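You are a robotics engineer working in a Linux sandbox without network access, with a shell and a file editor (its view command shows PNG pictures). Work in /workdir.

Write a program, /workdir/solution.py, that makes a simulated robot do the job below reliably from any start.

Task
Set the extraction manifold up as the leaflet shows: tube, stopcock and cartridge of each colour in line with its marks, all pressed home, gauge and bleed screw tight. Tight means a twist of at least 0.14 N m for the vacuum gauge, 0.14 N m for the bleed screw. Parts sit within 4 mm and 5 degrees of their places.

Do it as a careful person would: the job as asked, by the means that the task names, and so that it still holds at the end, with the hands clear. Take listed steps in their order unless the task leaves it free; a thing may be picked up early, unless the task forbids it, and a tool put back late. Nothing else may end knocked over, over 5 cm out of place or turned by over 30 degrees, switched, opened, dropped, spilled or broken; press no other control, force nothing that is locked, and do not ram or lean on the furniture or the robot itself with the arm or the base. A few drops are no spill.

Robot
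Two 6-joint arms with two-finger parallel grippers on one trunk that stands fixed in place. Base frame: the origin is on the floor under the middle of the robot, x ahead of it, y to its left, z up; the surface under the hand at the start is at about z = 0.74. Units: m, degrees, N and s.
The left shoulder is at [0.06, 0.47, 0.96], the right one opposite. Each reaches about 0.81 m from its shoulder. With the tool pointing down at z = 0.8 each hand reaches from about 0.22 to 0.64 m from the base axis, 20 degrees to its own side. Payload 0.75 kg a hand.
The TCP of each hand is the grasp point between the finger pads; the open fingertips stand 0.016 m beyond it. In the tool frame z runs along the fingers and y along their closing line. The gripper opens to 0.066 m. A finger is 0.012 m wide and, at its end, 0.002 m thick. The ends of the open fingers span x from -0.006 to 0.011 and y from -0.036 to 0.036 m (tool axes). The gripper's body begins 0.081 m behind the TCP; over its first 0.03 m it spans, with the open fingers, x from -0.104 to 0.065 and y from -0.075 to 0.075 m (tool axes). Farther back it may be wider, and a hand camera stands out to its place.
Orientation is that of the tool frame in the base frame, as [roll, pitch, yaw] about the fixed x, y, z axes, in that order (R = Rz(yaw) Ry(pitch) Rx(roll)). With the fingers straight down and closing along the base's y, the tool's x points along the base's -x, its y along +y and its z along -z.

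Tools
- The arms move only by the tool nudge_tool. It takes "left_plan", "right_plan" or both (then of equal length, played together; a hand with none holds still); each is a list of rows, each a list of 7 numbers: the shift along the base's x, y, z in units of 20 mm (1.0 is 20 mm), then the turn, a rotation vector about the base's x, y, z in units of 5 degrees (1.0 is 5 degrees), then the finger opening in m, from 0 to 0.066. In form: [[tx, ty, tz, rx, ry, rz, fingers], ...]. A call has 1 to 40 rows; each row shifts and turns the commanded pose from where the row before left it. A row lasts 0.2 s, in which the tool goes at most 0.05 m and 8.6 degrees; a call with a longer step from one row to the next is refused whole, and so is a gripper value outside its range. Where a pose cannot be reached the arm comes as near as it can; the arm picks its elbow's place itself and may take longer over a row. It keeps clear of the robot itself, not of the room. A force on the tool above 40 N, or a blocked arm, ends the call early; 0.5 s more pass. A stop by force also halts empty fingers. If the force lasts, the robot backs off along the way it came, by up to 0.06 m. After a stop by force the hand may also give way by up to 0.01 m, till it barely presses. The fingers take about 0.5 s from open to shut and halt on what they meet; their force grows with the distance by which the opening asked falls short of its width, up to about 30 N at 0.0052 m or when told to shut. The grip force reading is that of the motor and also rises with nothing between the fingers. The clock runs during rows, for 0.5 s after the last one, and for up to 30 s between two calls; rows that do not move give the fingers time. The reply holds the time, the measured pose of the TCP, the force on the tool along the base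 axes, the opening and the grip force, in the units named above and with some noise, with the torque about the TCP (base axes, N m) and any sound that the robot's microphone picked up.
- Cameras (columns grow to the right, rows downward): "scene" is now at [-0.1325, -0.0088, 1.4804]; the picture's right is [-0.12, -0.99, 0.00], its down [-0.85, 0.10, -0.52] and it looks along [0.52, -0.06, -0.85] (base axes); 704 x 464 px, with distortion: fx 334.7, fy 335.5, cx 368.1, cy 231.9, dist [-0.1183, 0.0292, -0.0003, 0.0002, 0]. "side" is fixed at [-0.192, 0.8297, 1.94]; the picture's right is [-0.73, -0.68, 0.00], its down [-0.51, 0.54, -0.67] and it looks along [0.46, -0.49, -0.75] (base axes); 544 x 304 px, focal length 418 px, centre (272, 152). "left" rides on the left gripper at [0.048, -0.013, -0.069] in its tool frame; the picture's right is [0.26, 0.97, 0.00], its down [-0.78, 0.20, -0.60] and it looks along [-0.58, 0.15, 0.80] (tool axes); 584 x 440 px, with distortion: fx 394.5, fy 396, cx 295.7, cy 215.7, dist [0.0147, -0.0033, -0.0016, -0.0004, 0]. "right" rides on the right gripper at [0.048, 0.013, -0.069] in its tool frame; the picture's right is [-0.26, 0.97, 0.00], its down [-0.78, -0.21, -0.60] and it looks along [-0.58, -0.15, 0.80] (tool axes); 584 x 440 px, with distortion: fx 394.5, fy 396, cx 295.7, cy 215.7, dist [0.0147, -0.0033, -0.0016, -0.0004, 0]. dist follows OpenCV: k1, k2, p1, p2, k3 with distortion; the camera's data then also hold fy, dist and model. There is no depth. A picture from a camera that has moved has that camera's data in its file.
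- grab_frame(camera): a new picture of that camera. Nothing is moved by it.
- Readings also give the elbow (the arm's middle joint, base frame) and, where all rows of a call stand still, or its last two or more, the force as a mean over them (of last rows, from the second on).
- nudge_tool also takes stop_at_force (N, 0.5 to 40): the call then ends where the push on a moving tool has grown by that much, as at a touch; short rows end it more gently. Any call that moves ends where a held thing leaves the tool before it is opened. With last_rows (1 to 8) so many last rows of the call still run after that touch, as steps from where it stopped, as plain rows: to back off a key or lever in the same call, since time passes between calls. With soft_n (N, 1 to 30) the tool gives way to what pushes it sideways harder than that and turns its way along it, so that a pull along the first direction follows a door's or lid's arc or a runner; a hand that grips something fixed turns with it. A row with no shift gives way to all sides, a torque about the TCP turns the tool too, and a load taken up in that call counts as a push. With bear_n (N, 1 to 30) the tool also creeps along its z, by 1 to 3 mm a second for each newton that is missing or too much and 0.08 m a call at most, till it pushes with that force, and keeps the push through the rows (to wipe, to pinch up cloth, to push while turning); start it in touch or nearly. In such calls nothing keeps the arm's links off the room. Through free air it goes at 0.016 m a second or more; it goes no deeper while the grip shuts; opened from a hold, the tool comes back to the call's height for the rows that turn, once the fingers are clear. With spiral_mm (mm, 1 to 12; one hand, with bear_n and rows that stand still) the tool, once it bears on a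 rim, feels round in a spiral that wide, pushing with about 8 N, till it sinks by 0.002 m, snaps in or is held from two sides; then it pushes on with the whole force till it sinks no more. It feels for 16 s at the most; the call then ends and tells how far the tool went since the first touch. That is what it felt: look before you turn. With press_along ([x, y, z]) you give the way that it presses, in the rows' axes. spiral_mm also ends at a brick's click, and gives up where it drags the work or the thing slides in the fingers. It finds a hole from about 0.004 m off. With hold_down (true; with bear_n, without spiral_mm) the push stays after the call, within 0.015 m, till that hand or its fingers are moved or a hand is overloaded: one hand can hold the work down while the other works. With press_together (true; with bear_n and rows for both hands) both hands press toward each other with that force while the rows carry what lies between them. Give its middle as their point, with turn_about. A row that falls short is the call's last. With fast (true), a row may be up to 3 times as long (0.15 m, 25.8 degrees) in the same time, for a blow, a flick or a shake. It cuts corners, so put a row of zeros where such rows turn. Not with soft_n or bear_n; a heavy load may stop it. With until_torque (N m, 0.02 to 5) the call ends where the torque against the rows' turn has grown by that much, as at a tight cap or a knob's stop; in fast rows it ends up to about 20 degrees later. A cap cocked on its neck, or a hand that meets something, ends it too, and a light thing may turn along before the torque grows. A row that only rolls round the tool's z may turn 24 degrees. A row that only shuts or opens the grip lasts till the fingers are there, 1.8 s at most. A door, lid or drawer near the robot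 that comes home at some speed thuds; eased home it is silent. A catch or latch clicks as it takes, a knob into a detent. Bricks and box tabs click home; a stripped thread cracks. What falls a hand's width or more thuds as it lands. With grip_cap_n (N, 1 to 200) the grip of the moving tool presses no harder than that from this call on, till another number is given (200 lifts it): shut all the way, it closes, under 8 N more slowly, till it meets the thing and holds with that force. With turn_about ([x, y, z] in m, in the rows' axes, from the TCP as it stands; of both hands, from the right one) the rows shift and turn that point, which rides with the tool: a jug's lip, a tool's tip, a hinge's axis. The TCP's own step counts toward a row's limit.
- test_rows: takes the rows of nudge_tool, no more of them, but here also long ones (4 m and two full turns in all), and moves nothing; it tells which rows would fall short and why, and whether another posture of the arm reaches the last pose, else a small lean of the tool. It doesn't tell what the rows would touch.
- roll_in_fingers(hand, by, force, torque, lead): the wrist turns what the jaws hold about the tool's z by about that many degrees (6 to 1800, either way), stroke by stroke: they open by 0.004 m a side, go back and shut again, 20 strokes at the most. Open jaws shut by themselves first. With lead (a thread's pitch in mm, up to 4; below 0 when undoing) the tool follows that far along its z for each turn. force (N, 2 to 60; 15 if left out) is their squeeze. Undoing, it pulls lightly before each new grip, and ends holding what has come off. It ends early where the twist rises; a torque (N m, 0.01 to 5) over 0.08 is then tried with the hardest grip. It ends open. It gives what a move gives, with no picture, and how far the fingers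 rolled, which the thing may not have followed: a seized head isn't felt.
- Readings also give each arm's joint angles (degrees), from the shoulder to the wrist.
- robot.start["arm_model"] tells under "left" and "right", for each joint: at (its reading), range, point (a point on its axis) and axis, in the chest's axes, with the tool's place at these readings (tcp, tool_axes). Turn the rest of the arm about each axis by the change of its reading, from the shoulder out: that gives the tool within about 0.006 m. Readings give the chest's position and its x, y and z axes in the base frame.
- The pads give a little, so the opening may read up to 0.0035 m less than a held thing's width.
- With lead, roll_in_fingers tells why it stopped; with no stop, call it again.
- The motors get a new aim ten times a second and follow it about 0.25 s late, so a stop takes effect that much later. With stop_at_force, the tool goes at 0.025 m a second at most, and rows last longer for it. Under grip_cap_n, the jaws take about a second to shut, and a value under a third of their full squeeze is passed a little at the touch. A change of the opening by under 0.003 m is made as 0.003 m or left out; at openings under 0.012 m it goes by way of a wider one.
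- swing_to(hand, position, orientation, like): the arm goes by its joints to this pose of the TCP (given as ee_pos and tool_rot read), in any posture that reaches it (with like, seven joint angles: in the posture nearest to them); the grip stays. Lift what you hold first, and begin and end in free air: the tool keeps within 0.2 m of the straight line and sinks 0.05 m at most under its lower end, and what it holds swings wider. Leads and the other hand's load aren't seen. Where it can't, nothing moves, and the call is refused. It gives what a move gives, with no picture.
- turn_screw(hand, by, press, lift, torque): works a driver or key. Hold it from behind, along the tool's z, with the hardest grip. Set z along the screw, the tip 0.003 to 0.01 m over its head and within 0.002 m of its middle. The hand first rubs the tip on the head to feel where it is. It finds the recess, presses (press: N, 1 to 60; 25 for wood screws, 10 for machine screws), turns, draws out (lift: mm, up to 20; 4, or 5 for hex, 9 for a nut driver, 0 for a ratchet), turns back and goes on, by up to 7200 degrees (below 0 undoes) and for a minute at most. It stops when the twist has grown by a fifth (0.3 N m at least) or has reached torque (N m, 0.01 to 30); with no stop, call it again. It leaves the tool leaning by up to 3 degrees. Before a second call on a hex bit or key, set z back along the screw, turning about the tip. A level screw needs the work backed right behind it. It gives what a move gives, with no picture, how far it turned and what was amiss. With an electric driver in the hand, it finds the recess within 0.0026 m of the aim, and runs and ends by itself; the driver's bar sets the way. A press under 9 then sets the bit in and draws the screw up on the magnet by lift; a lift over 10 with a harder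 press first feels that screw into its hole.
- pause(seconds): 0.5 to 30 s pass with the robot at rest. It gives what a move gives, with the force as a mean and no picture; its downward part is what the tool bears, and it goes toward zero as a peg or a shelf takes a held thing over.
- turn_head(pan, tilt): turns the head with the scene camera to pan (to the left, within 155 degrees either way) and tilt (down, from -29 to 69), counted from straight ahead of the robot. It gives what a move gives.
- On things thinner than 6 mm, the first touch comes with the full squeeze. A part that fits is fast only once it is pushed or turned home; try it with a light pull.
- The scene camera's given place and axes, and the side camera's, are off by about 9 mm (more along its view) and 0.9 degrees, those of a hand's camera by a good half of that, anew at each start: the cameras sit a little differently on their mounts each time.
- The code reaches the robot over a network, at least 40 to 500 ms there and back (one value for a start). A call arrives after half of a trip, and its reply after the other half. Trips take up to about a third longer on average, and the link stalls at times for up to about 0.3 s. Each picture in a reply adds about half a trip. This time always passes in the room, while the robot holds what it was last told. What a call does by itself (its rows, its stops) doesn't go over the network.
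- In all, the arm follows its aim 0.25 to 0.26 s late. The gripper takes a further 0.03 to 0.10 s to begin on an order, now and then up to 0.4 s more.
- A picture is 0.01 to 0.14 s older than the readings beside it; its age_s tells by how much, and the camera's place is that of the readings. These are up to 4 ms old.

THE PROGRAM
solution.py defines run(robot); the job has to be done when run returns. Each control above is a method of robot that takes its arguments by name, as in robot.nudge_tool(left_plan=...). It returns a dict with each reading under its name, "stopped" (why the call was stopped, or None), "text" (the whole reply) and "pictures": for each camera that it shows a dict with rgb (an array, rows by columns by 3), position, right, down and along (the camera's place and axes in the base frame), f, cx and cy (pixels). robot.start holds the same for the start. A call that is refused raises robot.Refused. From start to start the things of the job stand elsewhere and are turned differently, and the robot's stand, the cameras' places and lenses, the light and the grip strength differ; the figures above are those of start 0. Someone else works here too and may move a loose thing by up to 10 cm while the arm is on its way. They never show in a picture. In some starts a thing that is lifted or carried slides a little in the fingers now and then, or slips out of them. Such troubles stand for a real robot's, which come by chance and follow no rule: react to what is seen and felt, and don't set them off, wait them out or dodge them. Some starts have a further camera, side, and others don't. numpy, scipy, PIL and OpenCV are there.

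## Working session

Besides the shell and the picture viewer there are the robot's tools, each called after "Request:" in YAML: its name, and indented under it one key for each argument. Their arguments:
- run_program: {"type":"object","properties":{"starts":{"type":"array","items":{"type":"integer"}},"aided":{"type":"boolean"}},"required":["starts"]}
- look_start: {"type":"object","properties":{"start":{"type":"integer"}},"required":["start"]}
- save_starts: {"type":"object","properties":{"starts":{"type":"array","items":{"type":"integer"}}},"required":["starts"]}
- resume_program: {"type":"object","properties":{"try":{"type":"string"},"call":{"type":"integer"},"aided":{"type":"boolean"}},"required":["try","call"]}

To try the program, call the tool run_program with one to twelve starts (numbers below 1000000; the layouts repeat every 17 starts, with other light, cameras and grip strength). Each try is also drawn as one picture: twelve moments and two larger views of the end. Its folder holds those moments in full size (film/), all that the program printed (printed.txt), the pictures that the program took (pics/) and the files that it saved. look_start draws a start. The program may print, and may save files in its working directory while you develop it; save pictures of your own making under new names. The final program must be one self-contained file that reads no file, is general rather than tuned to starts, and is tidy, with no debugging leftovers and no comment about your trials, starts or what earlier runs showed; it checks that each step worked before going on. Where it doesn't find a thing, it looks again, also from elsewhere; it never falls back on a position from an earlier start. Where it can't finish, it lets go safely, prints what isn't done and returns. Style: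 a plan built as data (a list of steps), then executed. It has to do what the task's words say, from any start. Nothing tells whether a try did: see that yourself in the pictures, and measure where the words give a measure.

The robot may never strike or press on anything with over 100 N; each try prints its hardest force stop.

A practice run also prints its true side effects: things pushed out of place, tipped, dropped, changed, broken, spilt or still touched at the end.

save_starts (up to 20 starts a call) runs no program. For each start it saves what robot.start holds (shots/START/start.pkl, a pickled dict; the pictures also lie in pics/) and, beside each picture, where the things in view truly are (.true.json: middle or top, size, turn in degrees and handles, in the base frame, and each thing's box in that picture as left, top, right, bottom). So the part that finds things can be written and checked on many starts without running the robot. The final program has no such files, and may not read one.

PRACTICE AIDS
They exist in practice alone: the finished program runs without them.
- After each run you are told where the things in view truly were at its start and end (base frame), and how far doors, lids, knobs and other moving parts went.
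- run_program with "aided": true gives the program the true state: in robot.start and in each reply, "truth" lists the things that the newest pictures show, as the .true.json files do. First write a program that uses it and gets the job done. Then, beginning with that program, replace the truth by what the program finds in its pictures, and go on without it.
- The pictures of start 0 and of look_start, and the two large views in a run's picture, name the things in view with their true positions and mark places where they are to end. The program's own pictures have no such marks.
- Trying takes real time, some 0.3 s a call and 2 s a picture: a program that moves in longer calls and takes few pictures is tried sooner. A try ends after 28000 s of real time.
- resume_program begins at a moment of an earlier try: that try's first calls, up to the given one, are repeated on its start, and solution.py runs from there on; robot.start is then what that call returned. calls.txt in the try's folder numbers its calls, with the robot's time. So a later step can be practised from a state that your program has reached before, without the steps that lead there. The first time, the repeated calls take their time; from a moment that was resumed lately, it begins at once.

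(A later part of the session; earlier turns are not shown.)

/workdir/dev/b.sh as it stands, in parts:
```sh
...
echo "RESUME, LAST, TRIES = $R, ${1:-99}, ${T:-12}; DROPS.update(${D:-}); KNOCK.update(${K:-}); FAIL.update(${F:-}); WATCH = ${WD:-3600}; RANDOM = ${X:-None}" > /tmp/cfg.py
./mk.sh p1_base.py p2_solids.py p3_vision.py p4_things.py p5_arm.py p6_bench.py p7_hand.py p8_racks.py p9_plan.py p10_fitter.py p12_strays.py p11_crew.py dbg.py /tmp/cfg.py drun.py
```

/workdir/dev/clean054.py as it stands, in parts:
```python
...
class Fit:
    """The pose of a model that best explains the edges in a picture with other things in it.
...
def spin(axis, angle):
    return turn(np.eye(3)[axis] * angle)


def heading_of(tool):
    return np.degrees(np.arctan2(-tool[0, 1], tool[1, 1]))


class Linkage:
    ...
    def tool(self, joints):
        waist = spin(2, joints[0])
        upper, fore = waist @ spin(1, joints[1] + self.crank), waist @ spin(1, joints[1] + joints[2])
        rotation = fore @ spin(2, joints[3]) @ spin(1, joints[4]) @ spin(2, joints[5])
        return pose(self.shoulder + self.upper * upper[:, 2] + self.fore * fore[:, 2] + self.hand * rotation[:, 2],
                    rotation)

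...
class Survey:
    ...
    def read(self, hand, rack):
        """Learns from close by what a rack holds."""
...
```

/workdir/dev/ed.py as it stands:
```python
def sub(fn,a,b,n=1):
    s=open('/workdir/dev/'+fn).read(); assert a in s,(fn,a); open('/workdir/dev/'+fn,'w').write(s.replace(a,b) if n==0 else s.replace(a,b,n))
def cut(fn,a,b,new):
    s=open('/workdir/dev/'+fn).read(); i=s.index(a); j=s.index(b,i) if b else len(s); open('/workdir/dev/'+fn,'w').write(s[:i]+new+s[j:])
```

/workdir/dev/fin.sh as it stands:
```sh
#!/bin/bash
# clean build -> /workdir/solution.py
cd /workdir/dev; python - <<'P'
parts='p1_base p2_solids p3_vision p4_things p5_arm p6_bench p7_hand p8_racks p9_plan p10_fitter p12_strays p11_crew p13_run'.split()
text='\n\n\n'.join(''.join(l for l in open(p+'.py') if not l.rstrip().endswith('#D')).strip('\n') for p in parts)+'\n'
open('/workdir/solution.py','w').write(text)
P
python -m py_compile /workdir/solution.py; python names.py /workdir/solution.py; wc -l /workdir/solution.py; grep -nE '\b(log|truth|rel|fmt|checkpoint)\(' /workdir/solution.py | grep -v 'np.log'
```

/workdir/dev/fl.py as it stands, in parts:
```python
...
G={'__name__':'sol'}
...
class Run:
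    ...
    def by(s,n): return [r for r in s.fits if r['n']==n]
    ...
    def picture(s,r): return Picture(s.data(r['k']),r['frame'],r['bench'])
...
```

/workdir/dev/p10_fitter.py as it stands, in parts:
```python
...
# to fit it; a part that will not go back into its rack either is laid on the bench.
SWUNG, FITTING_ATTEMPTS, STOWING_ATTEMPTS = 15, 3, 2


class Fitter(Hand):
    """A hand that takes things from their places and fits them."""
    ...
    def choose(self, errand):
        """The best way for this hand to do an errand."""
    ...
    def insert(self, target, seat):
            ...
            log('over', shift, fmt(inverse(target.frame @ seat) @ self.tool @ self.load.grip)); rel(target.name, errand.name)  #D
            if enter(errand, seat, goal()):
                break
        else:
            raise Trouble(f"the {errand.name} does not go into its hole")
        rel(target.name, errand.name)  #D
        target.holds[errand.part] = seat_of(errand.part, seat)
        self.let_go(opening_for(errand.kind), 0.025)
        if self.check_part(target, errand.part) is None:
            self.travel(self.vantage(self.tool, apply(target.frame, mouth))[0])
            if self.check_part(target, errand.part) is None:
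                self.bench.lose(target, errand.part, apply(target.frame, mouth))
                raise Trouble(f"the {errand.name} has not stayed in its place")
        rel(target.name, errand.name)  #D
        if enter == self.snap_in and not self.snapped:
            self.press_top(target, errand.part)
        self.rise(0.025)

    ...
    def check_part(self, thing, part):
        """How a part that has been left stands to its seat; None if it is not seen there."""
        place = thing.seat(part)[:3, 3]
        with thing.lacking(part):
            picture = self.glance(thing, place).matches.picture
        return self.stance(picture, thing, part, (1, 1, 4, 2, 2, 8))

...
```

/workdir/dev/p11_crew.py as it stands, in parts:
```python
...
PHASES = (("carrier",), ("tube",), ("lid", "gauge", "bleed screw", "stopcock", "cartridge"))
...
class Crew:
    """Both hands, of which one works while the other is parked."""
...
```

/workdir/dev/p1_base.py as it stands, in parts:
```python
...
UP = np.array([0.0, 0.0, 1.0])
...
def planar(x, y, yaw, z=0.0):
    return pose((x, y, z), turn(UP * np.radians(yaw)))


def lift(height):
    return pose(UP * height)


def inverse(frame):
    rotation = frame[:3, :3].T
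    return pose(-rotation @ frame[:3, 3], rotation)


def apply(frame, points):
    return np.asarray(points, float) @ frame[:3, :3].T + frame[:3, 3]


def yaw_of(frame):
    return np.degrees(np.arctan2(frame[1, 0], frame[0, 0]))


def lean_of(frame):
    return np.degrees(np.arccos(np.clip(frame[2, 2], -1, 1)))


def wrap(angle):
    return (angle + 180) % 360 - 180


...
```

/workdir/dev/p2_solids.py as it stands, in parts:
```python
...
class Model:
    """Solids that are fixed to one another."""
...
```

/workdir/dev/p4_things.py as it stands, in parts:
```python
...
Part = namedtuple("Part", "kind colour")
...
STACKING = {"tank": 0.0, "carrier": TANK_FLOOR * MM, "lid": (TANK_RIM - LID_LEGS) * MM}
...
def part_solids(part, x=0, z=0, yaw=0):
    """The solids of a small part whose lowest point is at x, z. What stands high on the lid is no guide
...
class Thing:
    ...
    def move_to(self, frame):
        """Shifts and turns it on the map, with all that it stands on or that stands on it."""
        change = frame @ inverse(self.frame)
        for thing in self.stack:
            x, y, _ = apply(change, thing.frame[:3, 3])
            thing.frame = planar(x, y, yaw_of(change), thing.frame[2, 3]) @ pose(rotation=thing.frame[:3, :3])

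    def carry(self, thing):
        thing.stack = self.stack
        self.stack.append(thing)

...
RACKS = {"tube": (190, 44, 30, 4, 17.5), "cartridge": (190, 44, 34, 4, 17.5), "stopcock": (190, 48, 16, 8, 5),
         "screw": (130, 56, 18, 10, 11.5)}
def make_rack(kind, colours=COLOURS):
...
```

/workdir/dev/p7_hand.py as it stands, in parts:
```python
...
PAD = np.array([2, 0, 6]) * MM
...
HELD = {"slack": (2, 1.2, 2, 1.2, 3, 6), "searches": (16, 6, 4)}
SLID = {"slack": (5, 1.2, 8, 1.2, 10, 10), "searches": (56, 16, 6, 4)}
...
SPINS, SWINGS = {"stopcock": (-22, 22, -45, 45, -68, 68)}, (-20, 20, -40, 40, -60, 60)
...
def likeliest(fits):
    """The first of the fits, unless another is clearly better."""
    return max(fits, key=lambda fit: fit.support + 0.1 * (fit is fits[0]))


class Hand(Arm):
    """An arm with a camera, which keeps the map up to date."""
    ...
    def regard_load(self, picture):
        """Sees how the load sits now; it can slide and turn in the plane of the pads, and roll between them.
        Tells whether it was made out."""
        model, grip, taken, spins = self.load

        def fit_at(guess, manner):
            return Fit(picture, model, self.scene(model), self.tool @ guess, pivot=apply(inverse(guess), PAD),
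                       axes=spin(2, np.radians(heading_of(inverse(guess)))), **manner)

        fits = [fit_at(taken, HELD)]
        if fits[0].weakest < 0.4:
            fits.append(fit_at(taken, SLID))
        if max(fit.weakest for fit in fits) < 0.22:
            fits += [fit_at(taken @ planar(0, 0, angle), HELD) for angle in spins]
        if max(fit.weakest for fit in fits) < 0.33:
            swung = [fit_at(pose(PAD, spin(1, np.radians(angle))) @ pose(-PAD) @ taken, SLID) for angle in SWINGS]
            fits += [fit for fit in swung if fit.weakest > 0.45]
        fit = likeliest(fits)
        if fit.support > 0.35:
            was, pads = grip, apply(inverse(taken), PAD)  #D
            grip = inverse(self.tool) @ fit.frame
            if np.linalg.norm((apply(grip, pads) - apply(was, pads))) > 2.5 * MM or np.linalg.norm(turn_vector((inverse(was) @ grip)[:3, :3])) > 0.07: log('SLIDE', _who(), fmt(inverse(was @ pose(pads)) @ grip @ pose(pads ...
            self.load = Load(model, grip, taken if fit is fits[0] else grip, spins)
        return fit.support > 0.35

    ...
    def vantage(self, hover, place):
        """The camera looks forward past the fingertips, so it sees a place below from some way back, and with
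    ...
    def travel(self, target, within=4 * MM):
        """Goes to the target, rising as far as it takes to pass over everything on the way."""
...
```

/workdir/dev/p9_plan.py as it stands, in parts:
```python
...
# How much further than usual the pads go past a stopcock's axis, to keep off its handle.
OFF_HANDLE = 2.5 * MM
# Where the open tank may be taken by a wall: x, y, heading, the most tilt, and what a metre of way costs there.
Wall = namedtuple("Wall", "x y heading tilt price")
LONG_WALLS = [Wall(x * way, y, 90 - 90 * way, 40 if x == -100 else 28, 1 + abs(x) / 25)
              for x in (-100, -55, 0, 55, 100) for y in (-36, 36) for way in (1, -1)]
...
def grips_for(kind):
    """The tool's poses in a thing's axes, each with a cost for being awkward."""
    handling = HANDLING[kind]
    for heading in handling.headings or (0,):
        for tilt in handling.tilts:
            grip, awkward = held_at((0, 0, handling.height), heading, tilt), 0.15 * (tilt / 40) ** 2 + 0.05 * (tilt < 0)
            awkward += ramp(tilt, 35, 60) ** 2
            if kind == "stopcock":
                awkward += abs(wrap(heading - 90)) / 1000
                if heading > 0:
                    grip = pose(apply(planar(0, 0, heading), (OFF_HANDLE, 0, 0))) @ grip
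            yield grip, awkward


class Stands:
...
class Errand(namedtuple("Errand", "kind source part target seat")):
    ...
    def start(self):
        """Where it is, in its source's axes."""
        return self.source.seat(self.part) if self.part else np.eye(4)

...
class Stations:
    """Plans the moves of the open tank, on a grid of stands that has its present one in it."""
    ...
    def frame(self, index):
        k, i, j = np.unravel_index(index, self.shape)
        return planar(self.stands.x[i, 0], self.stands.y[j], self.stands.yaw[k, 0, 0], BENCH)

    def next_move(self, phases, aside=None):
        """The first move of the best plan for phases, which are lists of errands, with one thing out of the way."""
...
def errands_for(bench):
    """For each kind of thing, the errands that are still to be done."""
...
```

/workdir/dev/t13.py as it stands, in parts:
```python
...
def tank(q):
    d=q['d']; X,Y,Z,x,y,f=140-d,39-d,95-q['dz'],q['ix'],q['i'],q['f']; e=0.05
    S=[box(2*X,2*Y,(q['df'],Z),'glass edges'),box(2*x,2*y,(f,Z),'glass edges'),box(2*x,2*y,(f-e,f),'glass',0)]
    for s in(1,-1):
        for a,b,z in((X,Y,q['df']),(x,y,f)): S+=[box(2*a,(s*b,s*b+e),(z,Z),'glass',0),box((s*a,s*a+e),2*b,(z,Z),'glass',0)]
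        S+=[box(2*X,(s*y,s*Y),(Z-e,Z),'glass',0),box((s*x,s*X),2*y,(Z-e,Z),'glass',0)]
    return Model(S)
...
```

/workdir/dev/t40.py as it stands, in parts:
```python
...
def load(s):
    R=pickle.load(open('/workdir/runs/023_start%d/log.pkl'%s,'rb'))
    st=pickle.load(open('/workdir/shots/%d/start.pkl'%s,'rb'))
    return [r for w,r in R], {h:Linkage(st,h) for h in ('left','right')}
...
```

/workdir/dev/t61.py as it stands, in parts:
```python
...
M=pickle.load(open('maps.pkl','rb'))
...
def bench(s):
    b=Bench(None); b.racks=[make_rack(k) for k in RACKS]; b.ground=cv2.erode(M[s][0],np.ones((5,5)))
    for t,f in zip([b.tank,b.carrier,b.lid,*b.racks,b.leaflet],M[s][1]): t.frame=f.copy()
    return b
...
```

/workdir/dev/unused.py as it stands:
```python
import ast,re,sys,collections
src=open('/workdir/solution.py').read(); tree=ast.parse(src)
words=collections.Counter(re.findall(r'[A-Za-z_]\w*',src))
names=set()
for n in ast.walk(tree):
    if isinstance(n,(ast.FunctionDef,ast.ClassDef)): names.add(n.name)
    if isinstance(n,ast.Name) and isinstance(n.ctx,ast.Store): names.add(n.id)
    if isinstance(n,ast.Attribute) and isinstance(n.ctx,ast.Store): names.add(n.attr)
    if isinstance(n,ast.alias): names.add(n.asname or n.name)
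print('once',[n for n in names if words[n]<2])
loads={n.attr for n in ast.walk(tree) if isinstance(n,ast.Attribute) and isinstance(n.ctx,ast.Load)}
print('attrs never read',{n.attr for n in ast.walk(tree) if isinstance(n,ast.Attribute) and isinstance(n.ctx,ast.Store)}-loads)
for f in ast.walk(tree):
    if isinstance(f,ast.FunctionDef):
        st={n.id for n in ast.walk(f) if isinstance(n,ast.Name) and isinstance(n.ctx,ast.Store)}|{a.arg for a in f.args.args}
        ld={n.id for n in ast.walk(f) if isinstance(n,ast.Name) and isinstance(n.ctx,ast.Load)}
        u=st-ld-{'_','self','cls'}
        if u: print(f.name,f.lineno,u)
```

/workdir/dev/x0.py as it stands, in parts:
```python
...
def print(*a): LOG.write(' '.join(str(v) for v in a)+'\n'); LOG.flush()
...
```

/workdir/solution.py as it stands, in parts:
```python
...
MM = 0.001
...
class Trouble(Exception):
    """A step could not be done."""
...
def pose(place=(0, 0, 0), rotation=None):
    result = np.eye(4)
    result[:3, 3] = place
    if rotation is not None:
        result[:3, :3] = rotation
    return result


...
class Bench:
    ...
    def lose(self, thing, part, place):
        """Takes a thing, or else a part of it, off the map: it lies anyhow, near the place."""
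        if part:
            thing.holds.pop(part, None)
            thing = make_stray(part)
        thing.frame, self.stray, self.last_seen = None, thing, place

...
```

```bash
cd /workdir/dev; cat > t119.py <<'E'
from fl import *
import sys
def step(pic,r,state,new):
    grip,taken=state; model,others=r['model'],r['others']; tool=others[0][1]
    def fit_at(guess,manner): return Fit(pic,model,others,tool@guess,pivot=apply(inverse(guess),PAD),axes=spin(2,np.radians(heading_of(inverse(guess)))),**manner)
    fits=[fit_at(taken,HELD)]
    if fits[0].weakest<0.4:
        if new==1: fits=[fit_at(grip,HELD)]+fits
        if new==2: fits=[max(fits[0],fit_at(grip,HELD),key=lambda f:f.support+f.weakest)]
        fits.append(fit_at(taken,SLID))
    if max(f.weakest for f in fits)<0.22: fits+=[fit_at(taken@planar(0,0,a),HELD) for a in SPINS['stopcock']]
    fit=likeliest(fits)
    if fit.support>0.35:
        grip=inverse(tool)@fit.frame; taken=taken if fit is fits[0] else grip
    return (grip,taken),tool@grip,fit
rows=[]
for run in sys.argv[1:]:
    L=Run(run); S=None; seen=set()
    for r in L.fits:
        if not r['who'].startswith('regard_load') or r['n'] in seen: continue
        h=r['model'].corners[:,2].max()
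        if not (0.03<h<0.042 and len(r['model'].corners) and np.ptp(r['model'].corners[:,0])<0.034 and abs(np.ptp(r['model'].corners[:,0])-np.ptp(r['model'].corners[:,1]))>0.003): continue
        seen.add(r['n']); tool=r['others'][0][1]
        if 'fetch' in r['who'] or S is None: t=inverse(tool)@r['guess']; S=[(t,t)]*3
        pic=L.picture(r); res=[step(pic,r,S[i],i) for i in range(3)]; S=[x[0] for x in res]
        lid=[x for x in L.by(r['n']) if x['who'].startswith('glance')]
        if not lid or not r['truth'] or ('snap_in' not in r['who'] and 'line_up' not in r['who'] and 'glance<sn' not in r['who']): continue
        T=[t for t in r['truth'] if 'stopcock' in t['name'] and 'rack' not in t['name'] and np.linalg.norm(np.array(t['centre'])-apply(res[0][1],UP*0.018))<0.016]
        l=[t for t in r['truth'] if 'lid' in t['name']]
        if not T or not l or np.linalg.norm(lid[0]['result'][:2,3]-l[0]['centre'][:2])>0.04: continue
        tr=wrap(T[0]['yaw']-l[0]['yaw']); e=[wrap(yaw_of(inverse(lid[0]['result'])@x[1])-tr) for x in res]
        e=[(v+90)%180-90 for v in e]
        rows.append(e)
        if np.ptp(e)>1 or max(np.abs(e))>2.5: print(run,r['n'],np.round(e,1),[(round(x[2].support,2),round(x[2].weakest,2)) for x in res],flush=True)
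a=np.array(rows); print(len(a),'rms',np.sqrt((a**2).mean(0)).round(2),'max',abs(a).max(0).round(1))
E
(timeout 550 python t119.py 058_start105 053_start101 052_start73 058_start109 > /tmp/o1.txt 2>&1 & timeout 550 python t119.py 058_start108 052_start86 058_start110 058_start106 > /tmp/o2.txt 2>&1; wait); sed 's/np.float64//g' /tmp/o1.txt | tail -30;  sed 's/np.float64//g' /tmp/o2.txt | tail -30
```

```text
Traceback (most recent call last):
  File "/workdir/dev/t119.py", line 20, in <module>
    if not r['who'].startswith('regard_load') or r['n'] in seen: continue
           ~^^^^^^^
KeyError: 'who'
Traceback (most recent call last):
  File "/workdir/dev/t119.py", line 20, in <module>
    if not r['who'].startswith('regard_load') or r['n'] in seen: continue
           ~^^^^^^^
KeyError: 'who'
```

```bash
cd /workdir/dev; sed -i "s/if not r\['who'\].startswith/if not r.get('who','').startswith/; s/if x\['who'\].startswith('glance')/if x.get('who','').startswith('glance')/" t119.py; (timeout 550 python t119.py 058_start105 053_start101 052_start73 058_start109 > /tmp/o1.txt 2>&1 & timeout 550 python t119.py 058_start108 052_start86 058_start110 058_start106 > /tmp/o2.txt 2>&1; wait); sed 's/np.float64//g' /tmp/o1.txt | tail -30;  sed 's/np.float64//g' /tmp/o2.txt | tail -30
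```

```text
058_start105 225 [-1.4  1.6  1.6] [((0.6), (0.19)), ((0.65), (0.46)), ((0.65), (0.46))]
058_start105 226 [-1.7  1.8  1.8] [((0.59), (0.17)), ((0.67), (0.42)), ((0.67), (0.42))]
053_start101 159 [-2.   0.3  0.3] [((0.6), (0.21)), ((0.7), (0.56)), ((0.7), (0.56))]
053_start101 162 [-3.8  0.1  0.1] [((0.6), (0.27)), ((0.74), (0.56)), ((0.74), (0.56))]
053_start101 163 [-3.7  0.3  0.3] [((0.65), (0.19)), ((0.72), (0.52)), ((0.72), (0.52))]
55 rms [1.   0.66 0.65] max [3.8 1.8 1.8]
Traceback (most recent call last):
  File "/workdir/dev/t119.py", line 18, in <module>
    L=Run(run); S=None; seen=set()
  File "/workdir/dev/fl.py", line 12, in __init__
    s.d=rundir(n); s.fits=U(open(s.d+'/fits.pkl','rb')).load()
        ~~~~~~^^^
  File "/workdir/dev/dv.py", line 6, in rundir
    def rundir(n): return sorted(glob.glob('/workdir/runs/%s*'%n))[-1]
                          ~~~~~~~~~~~~~~~~~~~~~~~~~~~~~~~~~~~~~~~~^^^^
IndexError: list index out of range
```

```bash
cd /workdir/dev; ls -d /workdir/runs/05[238]_* | xargs -n1 basename | tr '\n' ' '; python - <<'E'
s=open('t119.py').read()
s=s.replace("if not (0.03<h<0.042 and len(r['model'].corners) and np.ptp(r['model'].corners[:,0])<0.034 and abs(np.ptp(r['model'].corners[:,0])-np.ptp(r['model'].corners[:,1]))>0.003): continue","if abs(h-HC)>1e-4: continue")
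s=s.replace("rows=[]","rows=[]; HC=Model(part_solids(Part('cartridge','red'))).corners[:,2].max(); HL=None")
s=s.replace("for a in SPINS['stopcock']","for a in ()")
s=s.replace("'stopcock' in t['name']","'cartridge' in t['name']").replace("UP*0.018))<0.016","UP*HC/2))<0.016")
s=s.replace("tr=wrap(T[0]['yaw']-l[0]['yaw']); e=[wrap(yaw_of(inverse(lid[0]['result'])@x[1])-tr) for x in res]","tr=T[0]['foot_top_z'][0]-l[0]['foot_top_z'][0]; e=[((x[1]-lid[0]['result'])[2,3]-tr)*1e3 for x in res]")
s=s.replace("        e=[(v+90)%180-90 for v in e]\n","").replace("np.ptp(e)>1 or max(np.abs(e))>2.5","np.ptp(e)>1.2")
s=s.replace("print(len(a),","a=a-np.median(a); print(len(a),")
open('t120.py','w').write(s)
E
(timeout 550 python t120.py 058_start105 053_start101 052_start73 058_start109 > /tmp/o1.txt 2>&1 & timeout 550 python t120.py 058_start108 052_start86 058_start113 058_start107 > /tmp/o2.txt 2>&1; wait); sed 's/np.float64//g' /tmp/o1.txt | tail -20;  sed 's/np.float64//g' /tmp/o2.txt | tail -20
```

```text
052_start68 052_start73 052_start74 052_start75 052_start77 052_start78 052_start79 052_start82 052_start83 052_start84 052_start86 052_start87 053_start100 053_start101 053_start102 053_start103 053_start104 053_start105 053_start106 053_start107 053_start108 053_start109 053_start110 053_start111 058_start104 058_start105 058_start106 058_start107 058_start108 058_start109 058_start112 058_start113 058_start115 058_start116 49 rms [0.78 0.71 0.71] max [2.4 2.4 2.4]
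38 rms [0.75 0.8  0.77] max [2.3 2.3 2.3]
```

```bash
cd /workdir/dev; cat t61.py; sed -n 175,265p p9_plan.py
```

```text
# top view of layouts
from fl import *
import sys
M=pickle.load(open('maps.pkl','rb'))
def top(b,extra=(),sc=420):
    im=np.full((int(.8*sc),int(1.5*sc),3),90,np.uint8)
    g=cv2.resize(b.ground[::-1,::-1],(im.shape[1],im.shape[0]),interpolation=0); im[g>0]=220
    P=lambda p:(int((0.75-p[1])*sc),int((0.9-p[0])*sc))
    for t in b.things:
        c=apply(t.frame,t.outline()); cv2.polylines(im,[np.array([P(p) for p in c])],True,(0,0,255) if t is b.tank else (0,0,0),1,cv2.LINE_AA)
        cv2.putText(im,t.name[:4],P(t.frame[:3,3]+(0,.03,0)),0,.4,(200,0,0),1,cv2.LINE_AA)
        cv2.line(im,P(t.frame[:3,3]),P(apply(t.frame,(0,-.04,0))),(0,150,0),1)
    for f in extra:
        c=apply(f,b.tank.outline()); cv2.polylines(im,[np.array([P(p) for p in c])],True,(255,0,255),1,cv2.LINE_AA)
    for y in (.47,-.47):
        for r in (.5,.6): cv2.circle(im,P((.06,y)),int(r*sc),(0,160,255),1,cv2.LINE_AA)
    return im
def bench(s):
    b=Bench(None); b.racks=[make_rack(k) for k in RACKS]; b.ground=cv2.erode(M[s][0],np.ones((5,5)))
    for t,f in zip([b.tank,b.carrier,b.lid,*b.racks,b.leaflet],M[s][1]): t.frame=f.copy()
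    return b
if __name__=='__main__':
    L=[int(a) for a in sys.argv[1:]]; ims=[top(bench(s)) for s in L]
    for im,s in zip(ims,L): cv2.putText(im,str(s),(5,20),0,.7,(0,255,255),2)
    if len(ims)%2: ims.append(ims[0]*0)
    cv2.imwrite('/tmp/a.png',np.vstack([np.hstack(ims[i:i+2]) for i in range(0,len(ims),2)]))
        if self.part in (GAUGE, BLEED):
            upright = held_at((0, 0, handling.height), 0, 0)
            best = best + np.minimum(*[2 * stands.strain(hand, over, upright, True) for hand in hands])
        return best


class Stations:
    """Plans the moves of the open tank, on a grid of stands that has its present one in it."""

    def __init__(self, bench, hands):
        self.bench, self.hands, self.efforts = bench, hands, {}
        (x, y), yaw = bench.tank.frame[:2, 3], yaw_of(bench.tank.frame)
        xs, ys = [v + 0.02 * np.arange(min(round((low - v) / 0.02), 0), max(round((high - v) / 0.02), 0) + 1)
                  for v, low, high in ((x, 0.26, 0.62), (y, -0.24, 0.24))]
        self.shape = (36, len(xs), len(ys))
        self.here = [np.ravel_multi_index((k, np.abs(xs - x).argmin(), np.abs(ys - y).argmin()), self.shape)
                     for k in (0, 18)]
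        limit = np.full(self.shape, STRETCH - 0.02)
        limit.flat[self.here] = STRETCH
        self.stands = Stands(xs[:, None], ys, yaw + 10.0 * np.arange(36)[:, None, None], limit)

    def frame(self, index):
        k, i, j = np.unravel_index(index, self.shape)
        return planar(self.stands.x[i, 0], self.stands.y[j], self.stands.yaw[k, 0, 0], BENCH)

    def next_move(self, phases, aside=None):
        """The first move of the best plan for phases, which are lists of errands, with one thing out of the way."""
        bench, costs = self.bench, 0.0
        for index in reversed(range(len(phases))):
            gone = [aside] + [errand.source for phase in phases[:index] for errand in phase if not errand.part]
            obstacles = [t for t in bench.things if t not in bench.tank.stack + gone]
            room = self.stands.room(bench.ground & ~footprints(obstacles) | footprints([bench.tank]))
            empty = bench.carrier not in bench.tank.stack + gone[1:]
            costs = costs + 0.3 * ramp(room, 0.02, -0.01) ** 2 + self._cost(phases[index])
            costs, leads, holds = self._spread(costs, room, LONG_WALLS + END_WALLS * empty)
        here = min(self.here[:1 + empty], key=lambda node: costs.flat[node])
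        log('COST %.2f' % costs.flat[here])  #D
        node, count, frames = leads[here], costs.size, []
        hand, wall = holds[node // count - 1] if node >= count else (None, None)
        while node >= count:
            frames.append(self.frame(node % count))
            node = leads[node]
        return Move(costs.flat[here], here != self.here[0], hand, wall, frames)

    def _cost(self, errands):
        """The cost of a phase at each stand, by the hardest errand of each kind."""
        for errand in errands:
            if errand.name not in self.efforts:
                self.efforts[errand.name] = np.broadcast_to(errand.effort(self.hands, self.stands), self.shape)
        return sum(np.max([self.efforts[errand.name] for errand in errands if errand.kind == kind], 0)
                   for kind in {errand.kind for errand in errands})

    def _spread(self, goal_costs, room, walls):
        """The least cost from each stand on, by way of holds on the tank's walls and the moves they allow.
        Nodes are the stands, first with no hold and then with each; leads gives the next node on the way."""
        count, cells = goal_costs.size, np.arange(goal_costs.size).reshape(self.shape)
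        toll = np.where(room > -0.015, 1 + 60 * ramp(room, 0.025, -0.015) ** 3, np.inf)
        holds, edges = [], []
        for hand, wall in product(self.hands, walls):
            grip = held_at((wall.x, wall.y, WALL_HEIGHT + 15), wall.heading, wall.tilt)
            strain = self.stands.strain(hand, np.eye(4), grip, most_roll=115)
            rate = (toll * (wall.price + 3 * strain)).ravel()
            holds.append((hand, wall))
            first, able = len(holds) * count, np.flatnonzero(np.isfinite(rate))
            edges += [(able + first, able, REGRASP + strain.flat[able]), (able, able + first, np.full(len(able), 1e-6))]
            for step in ((1, 0, 0), (0, 1, 0), (0, 0, 1), (0, 1, 1), (0, 1, -1)):
                others = np.roll(np.pad(cells, ((0, 0), (1, 1), (1, 1)), constant_values=-1), step, (0, 1, 2))
                others = others[:, 1:-1, 1:-1].ravel()[able]
                joined = (others >= 0) & np.isfinite(rate[others])
                ends = able[joined], others[joined]
                weights = 0.01 * np.linalg.norm(step) * (rate[ends[0]] + rate[ends[1]])
                edges += [(ends[0] + first, ends[1] + first, weights), (ends[1] + first, ends[0] + first, weights)]
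        goal, goals = (len(holds) + 1) * count, np.flatnonzero(np.isfinite(goal_costs))
        edges.append((np.full(len(goals), goal), goals, goal_costs.flat[goals] + 1e-6))
        sources, targets, weights = map(np.concatenate, zip(*edges))
        costs, leads = dijkstra(csr_matrix((weights, (sources, targets)), (goal + 1, goal + 1)), indices=goal,
                                return_predecessors=True)
        return costs[:count].reshape(self.shape), np.where(leads == goal, -1, leads), holds


def errands_for(bench):
    """For each kind of thing, the errands that are still to be done."""
    errands = {kind: [] for kind in HANDLING}
    for thing in (bench.carrier, bench.lid):
        if thing not in bench.tank.stack:
            errands[thing.name].append(Errand(thing.name, thing, None, bench.tank, lift(STACKING[thing.name])))
    for rack in bench.racks:
        for part in rack.holds:
            target = bench.carrier if part.kind == "tube" else bench.lid
            errands[part.kind].append(Errand(part.kind, rack, part, target, seat_for(part)))
    return errands
```

```bash
cd /workdir/dev; cat > t121.py <<'E'
from t61 import *
Hand.calibrate=lambda s,d:None
class Rb: start=pickle.load(open('/workdir/shots/0/start.pkl','rb'))
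g0=G['grips_for']
for s in map(int,sys.argv[1:]):
  for pen in (0,0.6,50):
    def gf(kind,pen=pen):
        for g,a in g0(kind): yield g,a+pen*(kind=='stopcock' and heading_of(g)<0)
    G['grips_for']=gf
    crew=Crew(Rb); b=crew.bench; b.racks=[make_rack(k) for k in RACKS]; b.ground=cv2.erode(M[s][0],np.ones((5,5)))
    for t,f in zip([b.tank,b.carrier,b.lid,*b.racks,b.leaflet],M[s][1]): t.frame=f.copy()
    out=[]
    for first,kind in enumerate(('carrier','tube','lid')):
        for _ in range(6):
            E=errands_for(b); S=Stations(b,crew.hands); ph=[[e for k in p for e in E[k]] for p in PHASES[first:]]
            mv=S.next_move(ph)
            if not out: out.append('cost %.2f'%mv.cost)
            if not np.isfinite(mv.cost): out.append('INF'); break
            if mv.turned: b.tank.frame=b.tank.frame@planar(0,0,180)
            if not mv.hand: break
            b.tank.move_to(mv.frames[-1]); out.append('m')
        if kind=='carrier': b.carrier.frame=b.tank.frame@lift(STACKING['carrier']); b.tank.carry(b.carrier)
        if kind=='lid': b.lid.frame=b.tank.frame@lift(STACKING['lid']); b.tank.carry(b.lid)
        out.append('|')
    ch=[min((h.choose(e) for h in crew.hands),key=lambda c:c.cost) for e in errands_for(b)['stopcock']]
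    print(s,pen,' '.join(out),b.tank.frame[:2,3].round(2),round(yaw_of(b.tank.frame)),[(round(heading_of(c.grip)),round(180-lean_of(c.grip)),round(float(c.cost),2)) for c in ch],flush=True)
E
(timeout 560 python t121.py 10 11 1 0 2 3 4 5 > /tmp/o1.txt 2>&1 & timeout 560 python t121.py 6 7 8 9 12 13 14 15 16 > /tmp/o2.txt 2>&1; wait); cat /tmp/o1.txt /tmp/o2.txt | cut -c1-170
```

```text
10 0 cost 1.22 | m | | [ 0.36 -0.01] -41 [(102, 10, 0.03), (90, 10, 0.03), (90, 10, 0.02), (90, 10, 0.02), (90, 10, 0.03)]
10 0.6 cost 1.22 | m | | [ 0.36 -0.01] -41 [(102, 10, 0.03), (90, 10, 0.03), (90, 10, 0.02), (90, 10, 0.02), (90, 10, 0.03)]
10 50 cost 1.22 | m | | [ 0.36 -0.01] -41 [(102, 10, 0.03), (90, 10, 0.03), (90, 10, 0.02), (90, 10, 0.02), (90, 10, 0.03)]
11 0 cost 1.94 m | | | [0.4  0.02] -85 [(102, 35, 0.39), (102, 28, 0.27), (102, 20, 0.17), (115, 10, 0.06), (102, 10, 0.05)]
11 0.6 cost 1.94 m | | | [0.4  0.02] -85 [(102, 35, 0.39), (102, 28, 0.27), (102, 20, 0.17), (115, 10, 0.06), (102, 10, 0.05)]
11 50 cost 1.94 m | | | [0.4  0.02] -85 [(102, 35, 0.39), (102, 28, 0.27), (102, 20, 0.17), (115, 10, 0.06), (102, 10, 0.05)]
1 0 cost inf INF | m m | m | [ 0.43 -0.05] -90 [(115, 20, 0.21), (102, 20, 0.09), (102, 10, 0.05), (90, 10, 0.03), (90, 0, 0.02)]
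1 0.6 cost inf INF | m m | m | [ 0.43 -0.05] -90 [(115, 20, 0.21), (102, 20, 0.09), (102, 10, 0.05), (90, 10, 0.03), (90, 0, 0.02)]
1 50 cost inf INF | m m | m | [ 0.43 -0.05] -90 [(115, 20, 0.21), (102, 20, 0.09), (102, 10, 0.05), (90, 10, 0.03), (90, 0, 0.02)]
0 0 cost 1.52 m | | | [ 0.37 -0.03] -96 [(115, 20, 0.16), (115, 10, 0.08), (102, 10, 0.05), (102, 0, 0.03), (102, 0, 0.03)]
0 0.6 cost 1.52 m | | | [ 0.37 -0.03] -96 [(115, 20, 0.16), (115, 10, 0.08), (102, 10, 0.05), (102, 0, 0.03), (102, 0, 0.03)]
0 50 cost 1.52 m | | | [ 0.37 -0.03] -96 [(115, 20, 0.16), (115, 10, 0.08), (102, 10, 0.05), (102, 0, 0.03), (102, 0, 0.03)]
2 0 cost 1.11 m | | | [ 0.3  -0.03] -91 [(115, 10, 0.07), (102, 0, 0.05), (102, 0, 0.04), (102, 0, 0.03), (102, 0, 0.03)]
2 0.6 cost 1.11 m | | | [ 0.3  -0.03] -91 [(115, 10, 0.07), (102, 0, 0.05), (102, 0, 0.04), (102, 0, 0.03), (102, 0, 0.03)]
2 50 cost 1.11 m | | | [ 0.3  -0.03] -91 [(115, 10, 0.07), (102, 0, 0.05), (102, 0, 0.04), (102, 0, 0.03), (102, 0, 0.03)]
3 0 cost 9.55 | | m | [0.45 0.01] -80 [(115, 35, 2.45), (115, 28, 0.31), (115, 20, 0.18), (102, 20, 0.08), (115, 10, 0.07)]
3 0.6 cost 9.55 | | m | [0.45 0.01] -80 [(115, 35, 2.45), (115, 28, 0.31), (115, 20, 0.18), (102, 20, 0.08), (115, 10, 0.07)]
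3 50 cost 9.55 | | m | [0.45 0.01] -80 [(115, 35, 2.45), (115, 28, 0.31), (115, 20, 0.18), (102, 20, 0.08), (115, 10, 0.07)]
4 0 cost 1.04 m | | | [ 0.31 -0.05] -93 [(115, 10, 0.05), (102, 0, 0.04), (102, 0, 0.03), (102, 0, 0.03), (90, 0, 0.03)]
4 0.6 cost 1.04 m | | | [ 0.31 -0.05] -93 [(115, 10, 0.05), (102, 0, 0.04), (102, 0, 0.03), (102, 0, 0.03), (90, 0, 0.03)]
4 50 cost 1.04 m | | | [ 0.31 -0.05] -93 [(115, 10, 0.05), (102, 0, 0.04), (102, 0, 0.03), (102, 0, 0.03), (90, 0, 0.03)]
5 0 cost 2.33 m | | | [0.39 0.03] -84 [(102, 42, 0.51), (102, 28, 0.24), (102, 20, 0.11), (115, 10, 0.07), (102, 10, 0.04)]
5 0.6 cost 2.33 m | | | [0.39 0.03] -84 [(102, 42, 0.51), (102, 28, 0.24), (102, 20, 0.11), (115, 10, 0.07), (102, 10, 0.04)]
5 50 cost 2.33 m | | | [0.39 0.03] -84 [(102, 42, 0.51), (102, 28, 0.24), (102, 20, 0.11), (115, 10, 0.07), (102, 10, 0.04)]
6 0 cost 1.48 m | | | [ 0.36 -0.01] -84 [(102, 20, 0.34), (115, 10, 0.1), (102, 10, 0.05), (90, 0, 0.02), (90, 0, 0.02)]
6 0.6 cost 1.48 m | | | [ 0.36 -0.01] -84 [(102, 20, 0.34), (115, 10, 0.1), (102, 10, 0.05), (90, 0, 0.02), (90, 0, 0.02)]
6 50 cost 1.48 m | | | [ 0.36 -0.01] -84 [(102, 20, 0.34), (115, 10, 0.1), (102, 10, 0.05), (90, 0, 0.02), (90, 0, 0.02)]
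7 0 cost 2.24 m | m | | [ 0.38 -0.01] -80 [(115, 20, 0.17), (102, 20, 0.09), (115, 10, 0.05), (102, 10, 0.03), (90, 0, 0.02)]
7 0.6 cost 2.24 m | m | | [ 0.38 -0.01] -80 [(115, 20, 0.17), (102, 20, 0.09), (115, 10, 0.05), (102, 10, 0.03), (90, 0, 0.02)]
7 50 cost 2.24 m | m | | [ 0.38 -0.01] -80 [(115, 20, 0.17), (102, 20, 0.09), (115, 10, 0.05), (102, 10, 0.03), (90, 0, 0.02)]
8 0 cost inf INF | INF | INF | [ 0.6  -0.02] -69 [(90, 0, inf), (90, 0, inf), (90, 0, inf), (78, 42, 0.83), (78, 42, 0.6)]
8 0.6 cost inf INF | INF | INF | [ 0.6  -0.02] -69 [(90, 0, inf), (90, 0, inf), (90, 0, inf), (78, 42, 0.83), (78, 42, 0.6)]
8 50 cost inf INF | INF | INF | [ 0.6  -0.02] -69 [(90, 0, inf), (90, 0, inf), (90, 0, inf), (78, 42, 0.83), (78, 42, 0.6)]
9 0 cost 1.23 m | | | [ 0.36 -0.01] -54 [(115, 10, 0.05), (102, 10, 0.03), (90, 10, 0.03), (90, 0, 0.02), (90, 0, 0.0)]
9 0.6 cost 1.23 m | | | [ 0.36 -0.01] -54 [(115, 10, 0.05), (102, 10, 0.03), (90, 10, 0.03), (90, 0, 0.02), (90, 0, 0.0)]
9 50 cost 1.23 m | | | [ 0.36 -0.01] -54 [(115, 10, 0.05), (102, 10, 0.03), (90, 10, 0.03), (90, 0, 0.02), (90, 0, 0.0)]
12 0 cost 4.48 m | | m | [0.4  0.03] 111 [(-115, 35, 0.6), (-90, 20, 0.46), (-90, 20, 0.49), (-90, 28, 0.54), (-90, 35, 0.63)]
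12 0.6 cost 5.08 m | | m | [0.4  0.03] 111 [(-115, 35, 1.2), (-90, 20, 1.06), (-90, 20, 1.09), (-90, 28, 1.14), (-90, 35, 1.23)]
12 50 cost 5.95 m | | m | [0.42 0.01] -69 [(102, 28, 2.19), (102, 20, 0.36), (102, 20, 0.08), (90, 20, 0.08), (102, 10, 0.04)]
13 0 cost 2.34 m | | | [0.42 0.01] -72 [(90, 35, 0.36), (90, 28, 0.3), (90, 20, 0.18), (102, 10, 0.09), (102, 10, 0.03)]
13 0.6 cost 2.34 m | | | [0.42 0.01] -72 [(90, 35, 0.36), (90, 28, 0.3), (90, 20, 0.18), (102, 10, 0.09), (102, 10, 0.03)]
13 50 cost 2.34 m | | | [0.42 0.01] -72 [(90, 35, 0.36), (90, 28, 0.3), (90, 20, 0.18), (102, 10, 0.09), (102, 10, 0.03)]
14 0 cost 1.58 m | | m | [ 0.32 -0.02] -87 [(115, 10, 0.09), (102, 10, 0.05), (90, 0, 0.03), (90, 0, 0.03), (90, 0, 0.02)]
14 0.6 cost 1.58 m | | m | [ 0.32 -0.02] -87 [(115, 10, 0.09), (102, 10, 0.05), (90, 0, 0.03), (90, 0, 0.03), (90, 0, 0.02)]
14 50 cost 1.58 m | | m | [ 0.32 -0.02] -87 [(115, 10, 0.09), (102, 10, 0.05), (90, 0, 0.03), (90, 0, 0.03), (90, 0, 0.02)]
15 0 cost 2.07 m | | | [ 0.38 -0.  ] -57 [(102, 20, 0.07), (102, 10, 0.07), (102, 10, 0.03), (90, 10, 0.02), (90, 10, 0.01)]
15 0.6 cost 2.07 m | | | [ 0.38 -0.  ] -57 [(102, 20, 0.07), (102, 10, 0.07), (102, 10, 0.03), (90, 10, 0.02), (90, 10, 0.01)]
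15 50 cost 2.07 m | | | [ 0.38 -0.  ] -57 [(102, 20, 0.07), (102, 10, 0.07), (102, 10, 0.03), (90, 10, 0.02), (90, 10, 0.01)]
16 0 cost 1.26 m | | | [0.34 0.  ] -82 [(115, 20, 0.17), (115, 10, 0.1), (115, 10, 0.06), (115, 0, 0.04), (115, 0, 0.04)]
16 0.6 cost 1.26 m | | | [0.34 0.  ] -82 [(115, 20, 0.17), (115, 10, 0.1), (115, 10, 0.06), (115, 0, 0.04), (115, 0, 0.04)]
16 50 cost 1.26 m | | | [0.34 0.  ] -82 [(115, 20, 0.17), (115, 10, 0.1), (115, 10, 0.06), (115, 0, 0.04), (115, 0, 0.04)]
```

```bash
cd /workdir/dev; mkdir -p bak18; cp p*.py bak18/; cat > /tmp/e.py <<'E'
from ed import *
sub('p7_hand.py','''            fits.append(fit_at(taken, SLID))
''','''            fits = [max(fits[0], fit_at(grip, HELD), key=lambda fit: fit.support + fit.weakest), fit_at(taken, SLID)]
''')
sub('p9_plan.py','''                if heading > 0:
                    grip = pose(apply(planar(0, 0, heading), (OFF_HANDLE, 0, 0))) @ grip
''','''                if heading > 0:
                    grip = pose(apply(planar(0, 0, heading), (OFF_HANDLE, 0, 0))) @ grip
                else:
                    awkward += HIDDEN_HANDLE
''')
sub('p9_plan.py','''OFF_HANDLE = 2.5 * MM
''','''OFF_HANDLE = 2.5 * MM
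# What a grip costs in which the stopcock hides its handle from the hand's camera.
HIDDEN_HANDLE = 0.6
''')
sub('p10_fitter.py','''        if self.check_part(target, errand.part) is None:
            self.travel(self.vantage(self.tool, apply(target.frame, mouth))[0])
            if self.check_part(target, errand.part) is None:
                self.bench.lose(target, errand.part, apply(target.frame, mouth))
                raise Trouble(f"the {errand.name} has not stayed in its place")
''','''        off = self.check_part(target, errand.part)
        if off is None:
            self.travel(self.vantage(self.tool, apply(target.frame, mouth))[0])
            off = self.check_part(target, errand.part)
        if off is None:
            self.bench.lose(target, errand.part, apply(target.frame, mouth))
            raise Trouble(f"the {errand.name} has not stayed in its place")
        if errand.kind == "stopcock" and not target.is_rack and abs(yaw_of(off)) > IN_LINE:
            print(f"Not done: the {errand.name} is in its hole, but {abs(yaw_of(off)):.0f} degrees out of line")
''')
sub('p10_fitter.py','''SWUNG, FITTING_ATTEMPTS, STOWING_ATTEMPTS = 15, 3, 2
''','''SWUNG, FITTING_ATTEMPTS, STOWING_ATTEMPTS = 15, 3, 2
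# By how many degrees a stopcock's handle may point past its mark.
IN_LINE = 5
''')
E
PYTHONPATH=.:$PYTHONPATH python /tmp/e.py && ./fin.sh && python unused.py; awk 'length>120' ../solution.py; cp ../solution.py clean060.py; grep -n "def checkpoint\|checkpoint\|#D" ../solution.py | head; sed -n 1,130p ../solution.py
```

```text
2873 /workdir/solution.py
"""Sets up a vacuum extraction manifold with a two-armed robot.

The arms are soft and their readings are only roughly true, so every grasp and every insertion
is steered by the hand's own camera: solid models of the parts are fitted to the edges in its
pictures. The scene camera supplies a map of the bench, which is used to plan the grasps and to
carry the tank to where the arms reach it. What slips out of the fingers is looked for and taken
up again. The steps of the job are listed in PLAN, at the end.
"""
from collections import namedtuple
from contextlib import contextmanager, suppress
from functools import lru_cache
from itertools import islice, product

import cv2
import numpy as np
from scipy.optimize import least_squares, linear_sum_assignment
from scipy.sparse import csr_matrix
from scipy.sparse.csgraph import dijkstra
from scipy.spatial import ConvexHull
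from scipy.spatial.distance import cdist
from scipy.spatial.transform import Rotation

MM = 0.001
BENCH = 0.74
UP = np.array([0.0, 0.0, 1.0])
COLOURS = ("red", "yellow", "green", "blue", "purple")


class Trouble(Exception):
    """A step could not be done."""


class Hopeless(Exception):
    """A step cannot be done, however often it is tried."""


class Lost(Trouble):
    """A thing is not where the map has it."""

    def __init__(self, thing):
        super().__init__(f"the {thing.name} was not found")
        self.thing = thing


class Moved(Trouble):
    """A thing has turned up in another place, so that the way to it must be planned anew."""


# ----------------------------------------------------------------------------------------------
# Poses: 4 x 4 matrices, metres and degrees
# ----------------------------------------------------------------------------------------------

def turn(vector):
    return cv2.Rodrigues(np.asarray(vector, float))[0]


def turn_vector(matrix):
    return Rotation.from_matrix(matrix).as_rotvec()


def pose(place=(0, 0, 0), rotation=None):
    result = np.eye(4)
    result[:3, 3] = place
    if rotation is not None:
        result[:3, :3] = rotation
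    return result


def planar(x, y, yaw, z=0.0):
    return pose((x, y, z), turn(UP * np.radians(yaw)))


def lift(height):
    return pose(UP * height)


def inverse(frame):
    rotation = frame[:3, :3].T
    return pose(-rotation @ frame[:3, 3], rotation)


def apply(frame, points):
    return np.asarray(points, float) @ frame[:3, :3].T + frame[:3, 3]


def yaw_of(frame):
    return np.degrees(np.arctan2(frame[1, 0], frame[0, 0]))


def lean_of(frame):
    return np.degrees(np.arccos(np.clip(frame[2, 2], -1, 1)))


def wrap(angle):
    return (angle + 180) % 360 - 180


def unit(vectors):
    return vectors / (np.linalg.norm(vectors, axis=-1, keepdims=True) + 1e-12)


def tool_pose(place, heading, tilt=0.0):
    """The tool pointing down, then leant by tilt so that it points toward the heading."""
    leant = turn((0, -np.radians(tilt), 0)) @ np.diag([-1.0, 1.0, -1.0])
    return pose(place, turn(UP * np.radians(heading)) @ leant)


# ----------------------------------------------------------------------------------------------
# Solid models
# ----------------------------------------------------------------------------------------------

# How each material looks, as a multiple of the bench's red, green and blue, and how opaque it is.
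LOOKS = {
    "white": (1.20, 1.27, 1.42, 1.0),
    "grey": (0.60, 0.63, 0.70, 1.0),
    "dark": (0.41, 0.45, 0.54, 1.0),
    "black": (0.22, 0.23, 0.27, 1.0),
    "finger": (0.16, 0.17, 0.19, 1.0),
    "hole": (0.10, 0.11, 0.13, 1.0),
    "brass": (0.80, 0.62, 0.17, 1.0),
    "clear": (0.62, 0.68, 0.78, 0.65),
    "glass": (0.62, 0.82, 0.85, 0.14),
    "glass edges": (1.0, 1.0, 1.0, 0.0),
    "red": (1.10, 0.38, 0.40, 1.0),
    "yellow": (1.30, 1.18, 0.40, 1.0),
    "green": (0.42, 0.88, 0.60, 1.0),
    "blue": (0.42, 0.65, 1.38, 1.0),
    "purple": (0.72, 0.52, 1.18, 1.0),
}
SIDE_LIGHT = np.array([0.56, 0.53, 0.48])
```

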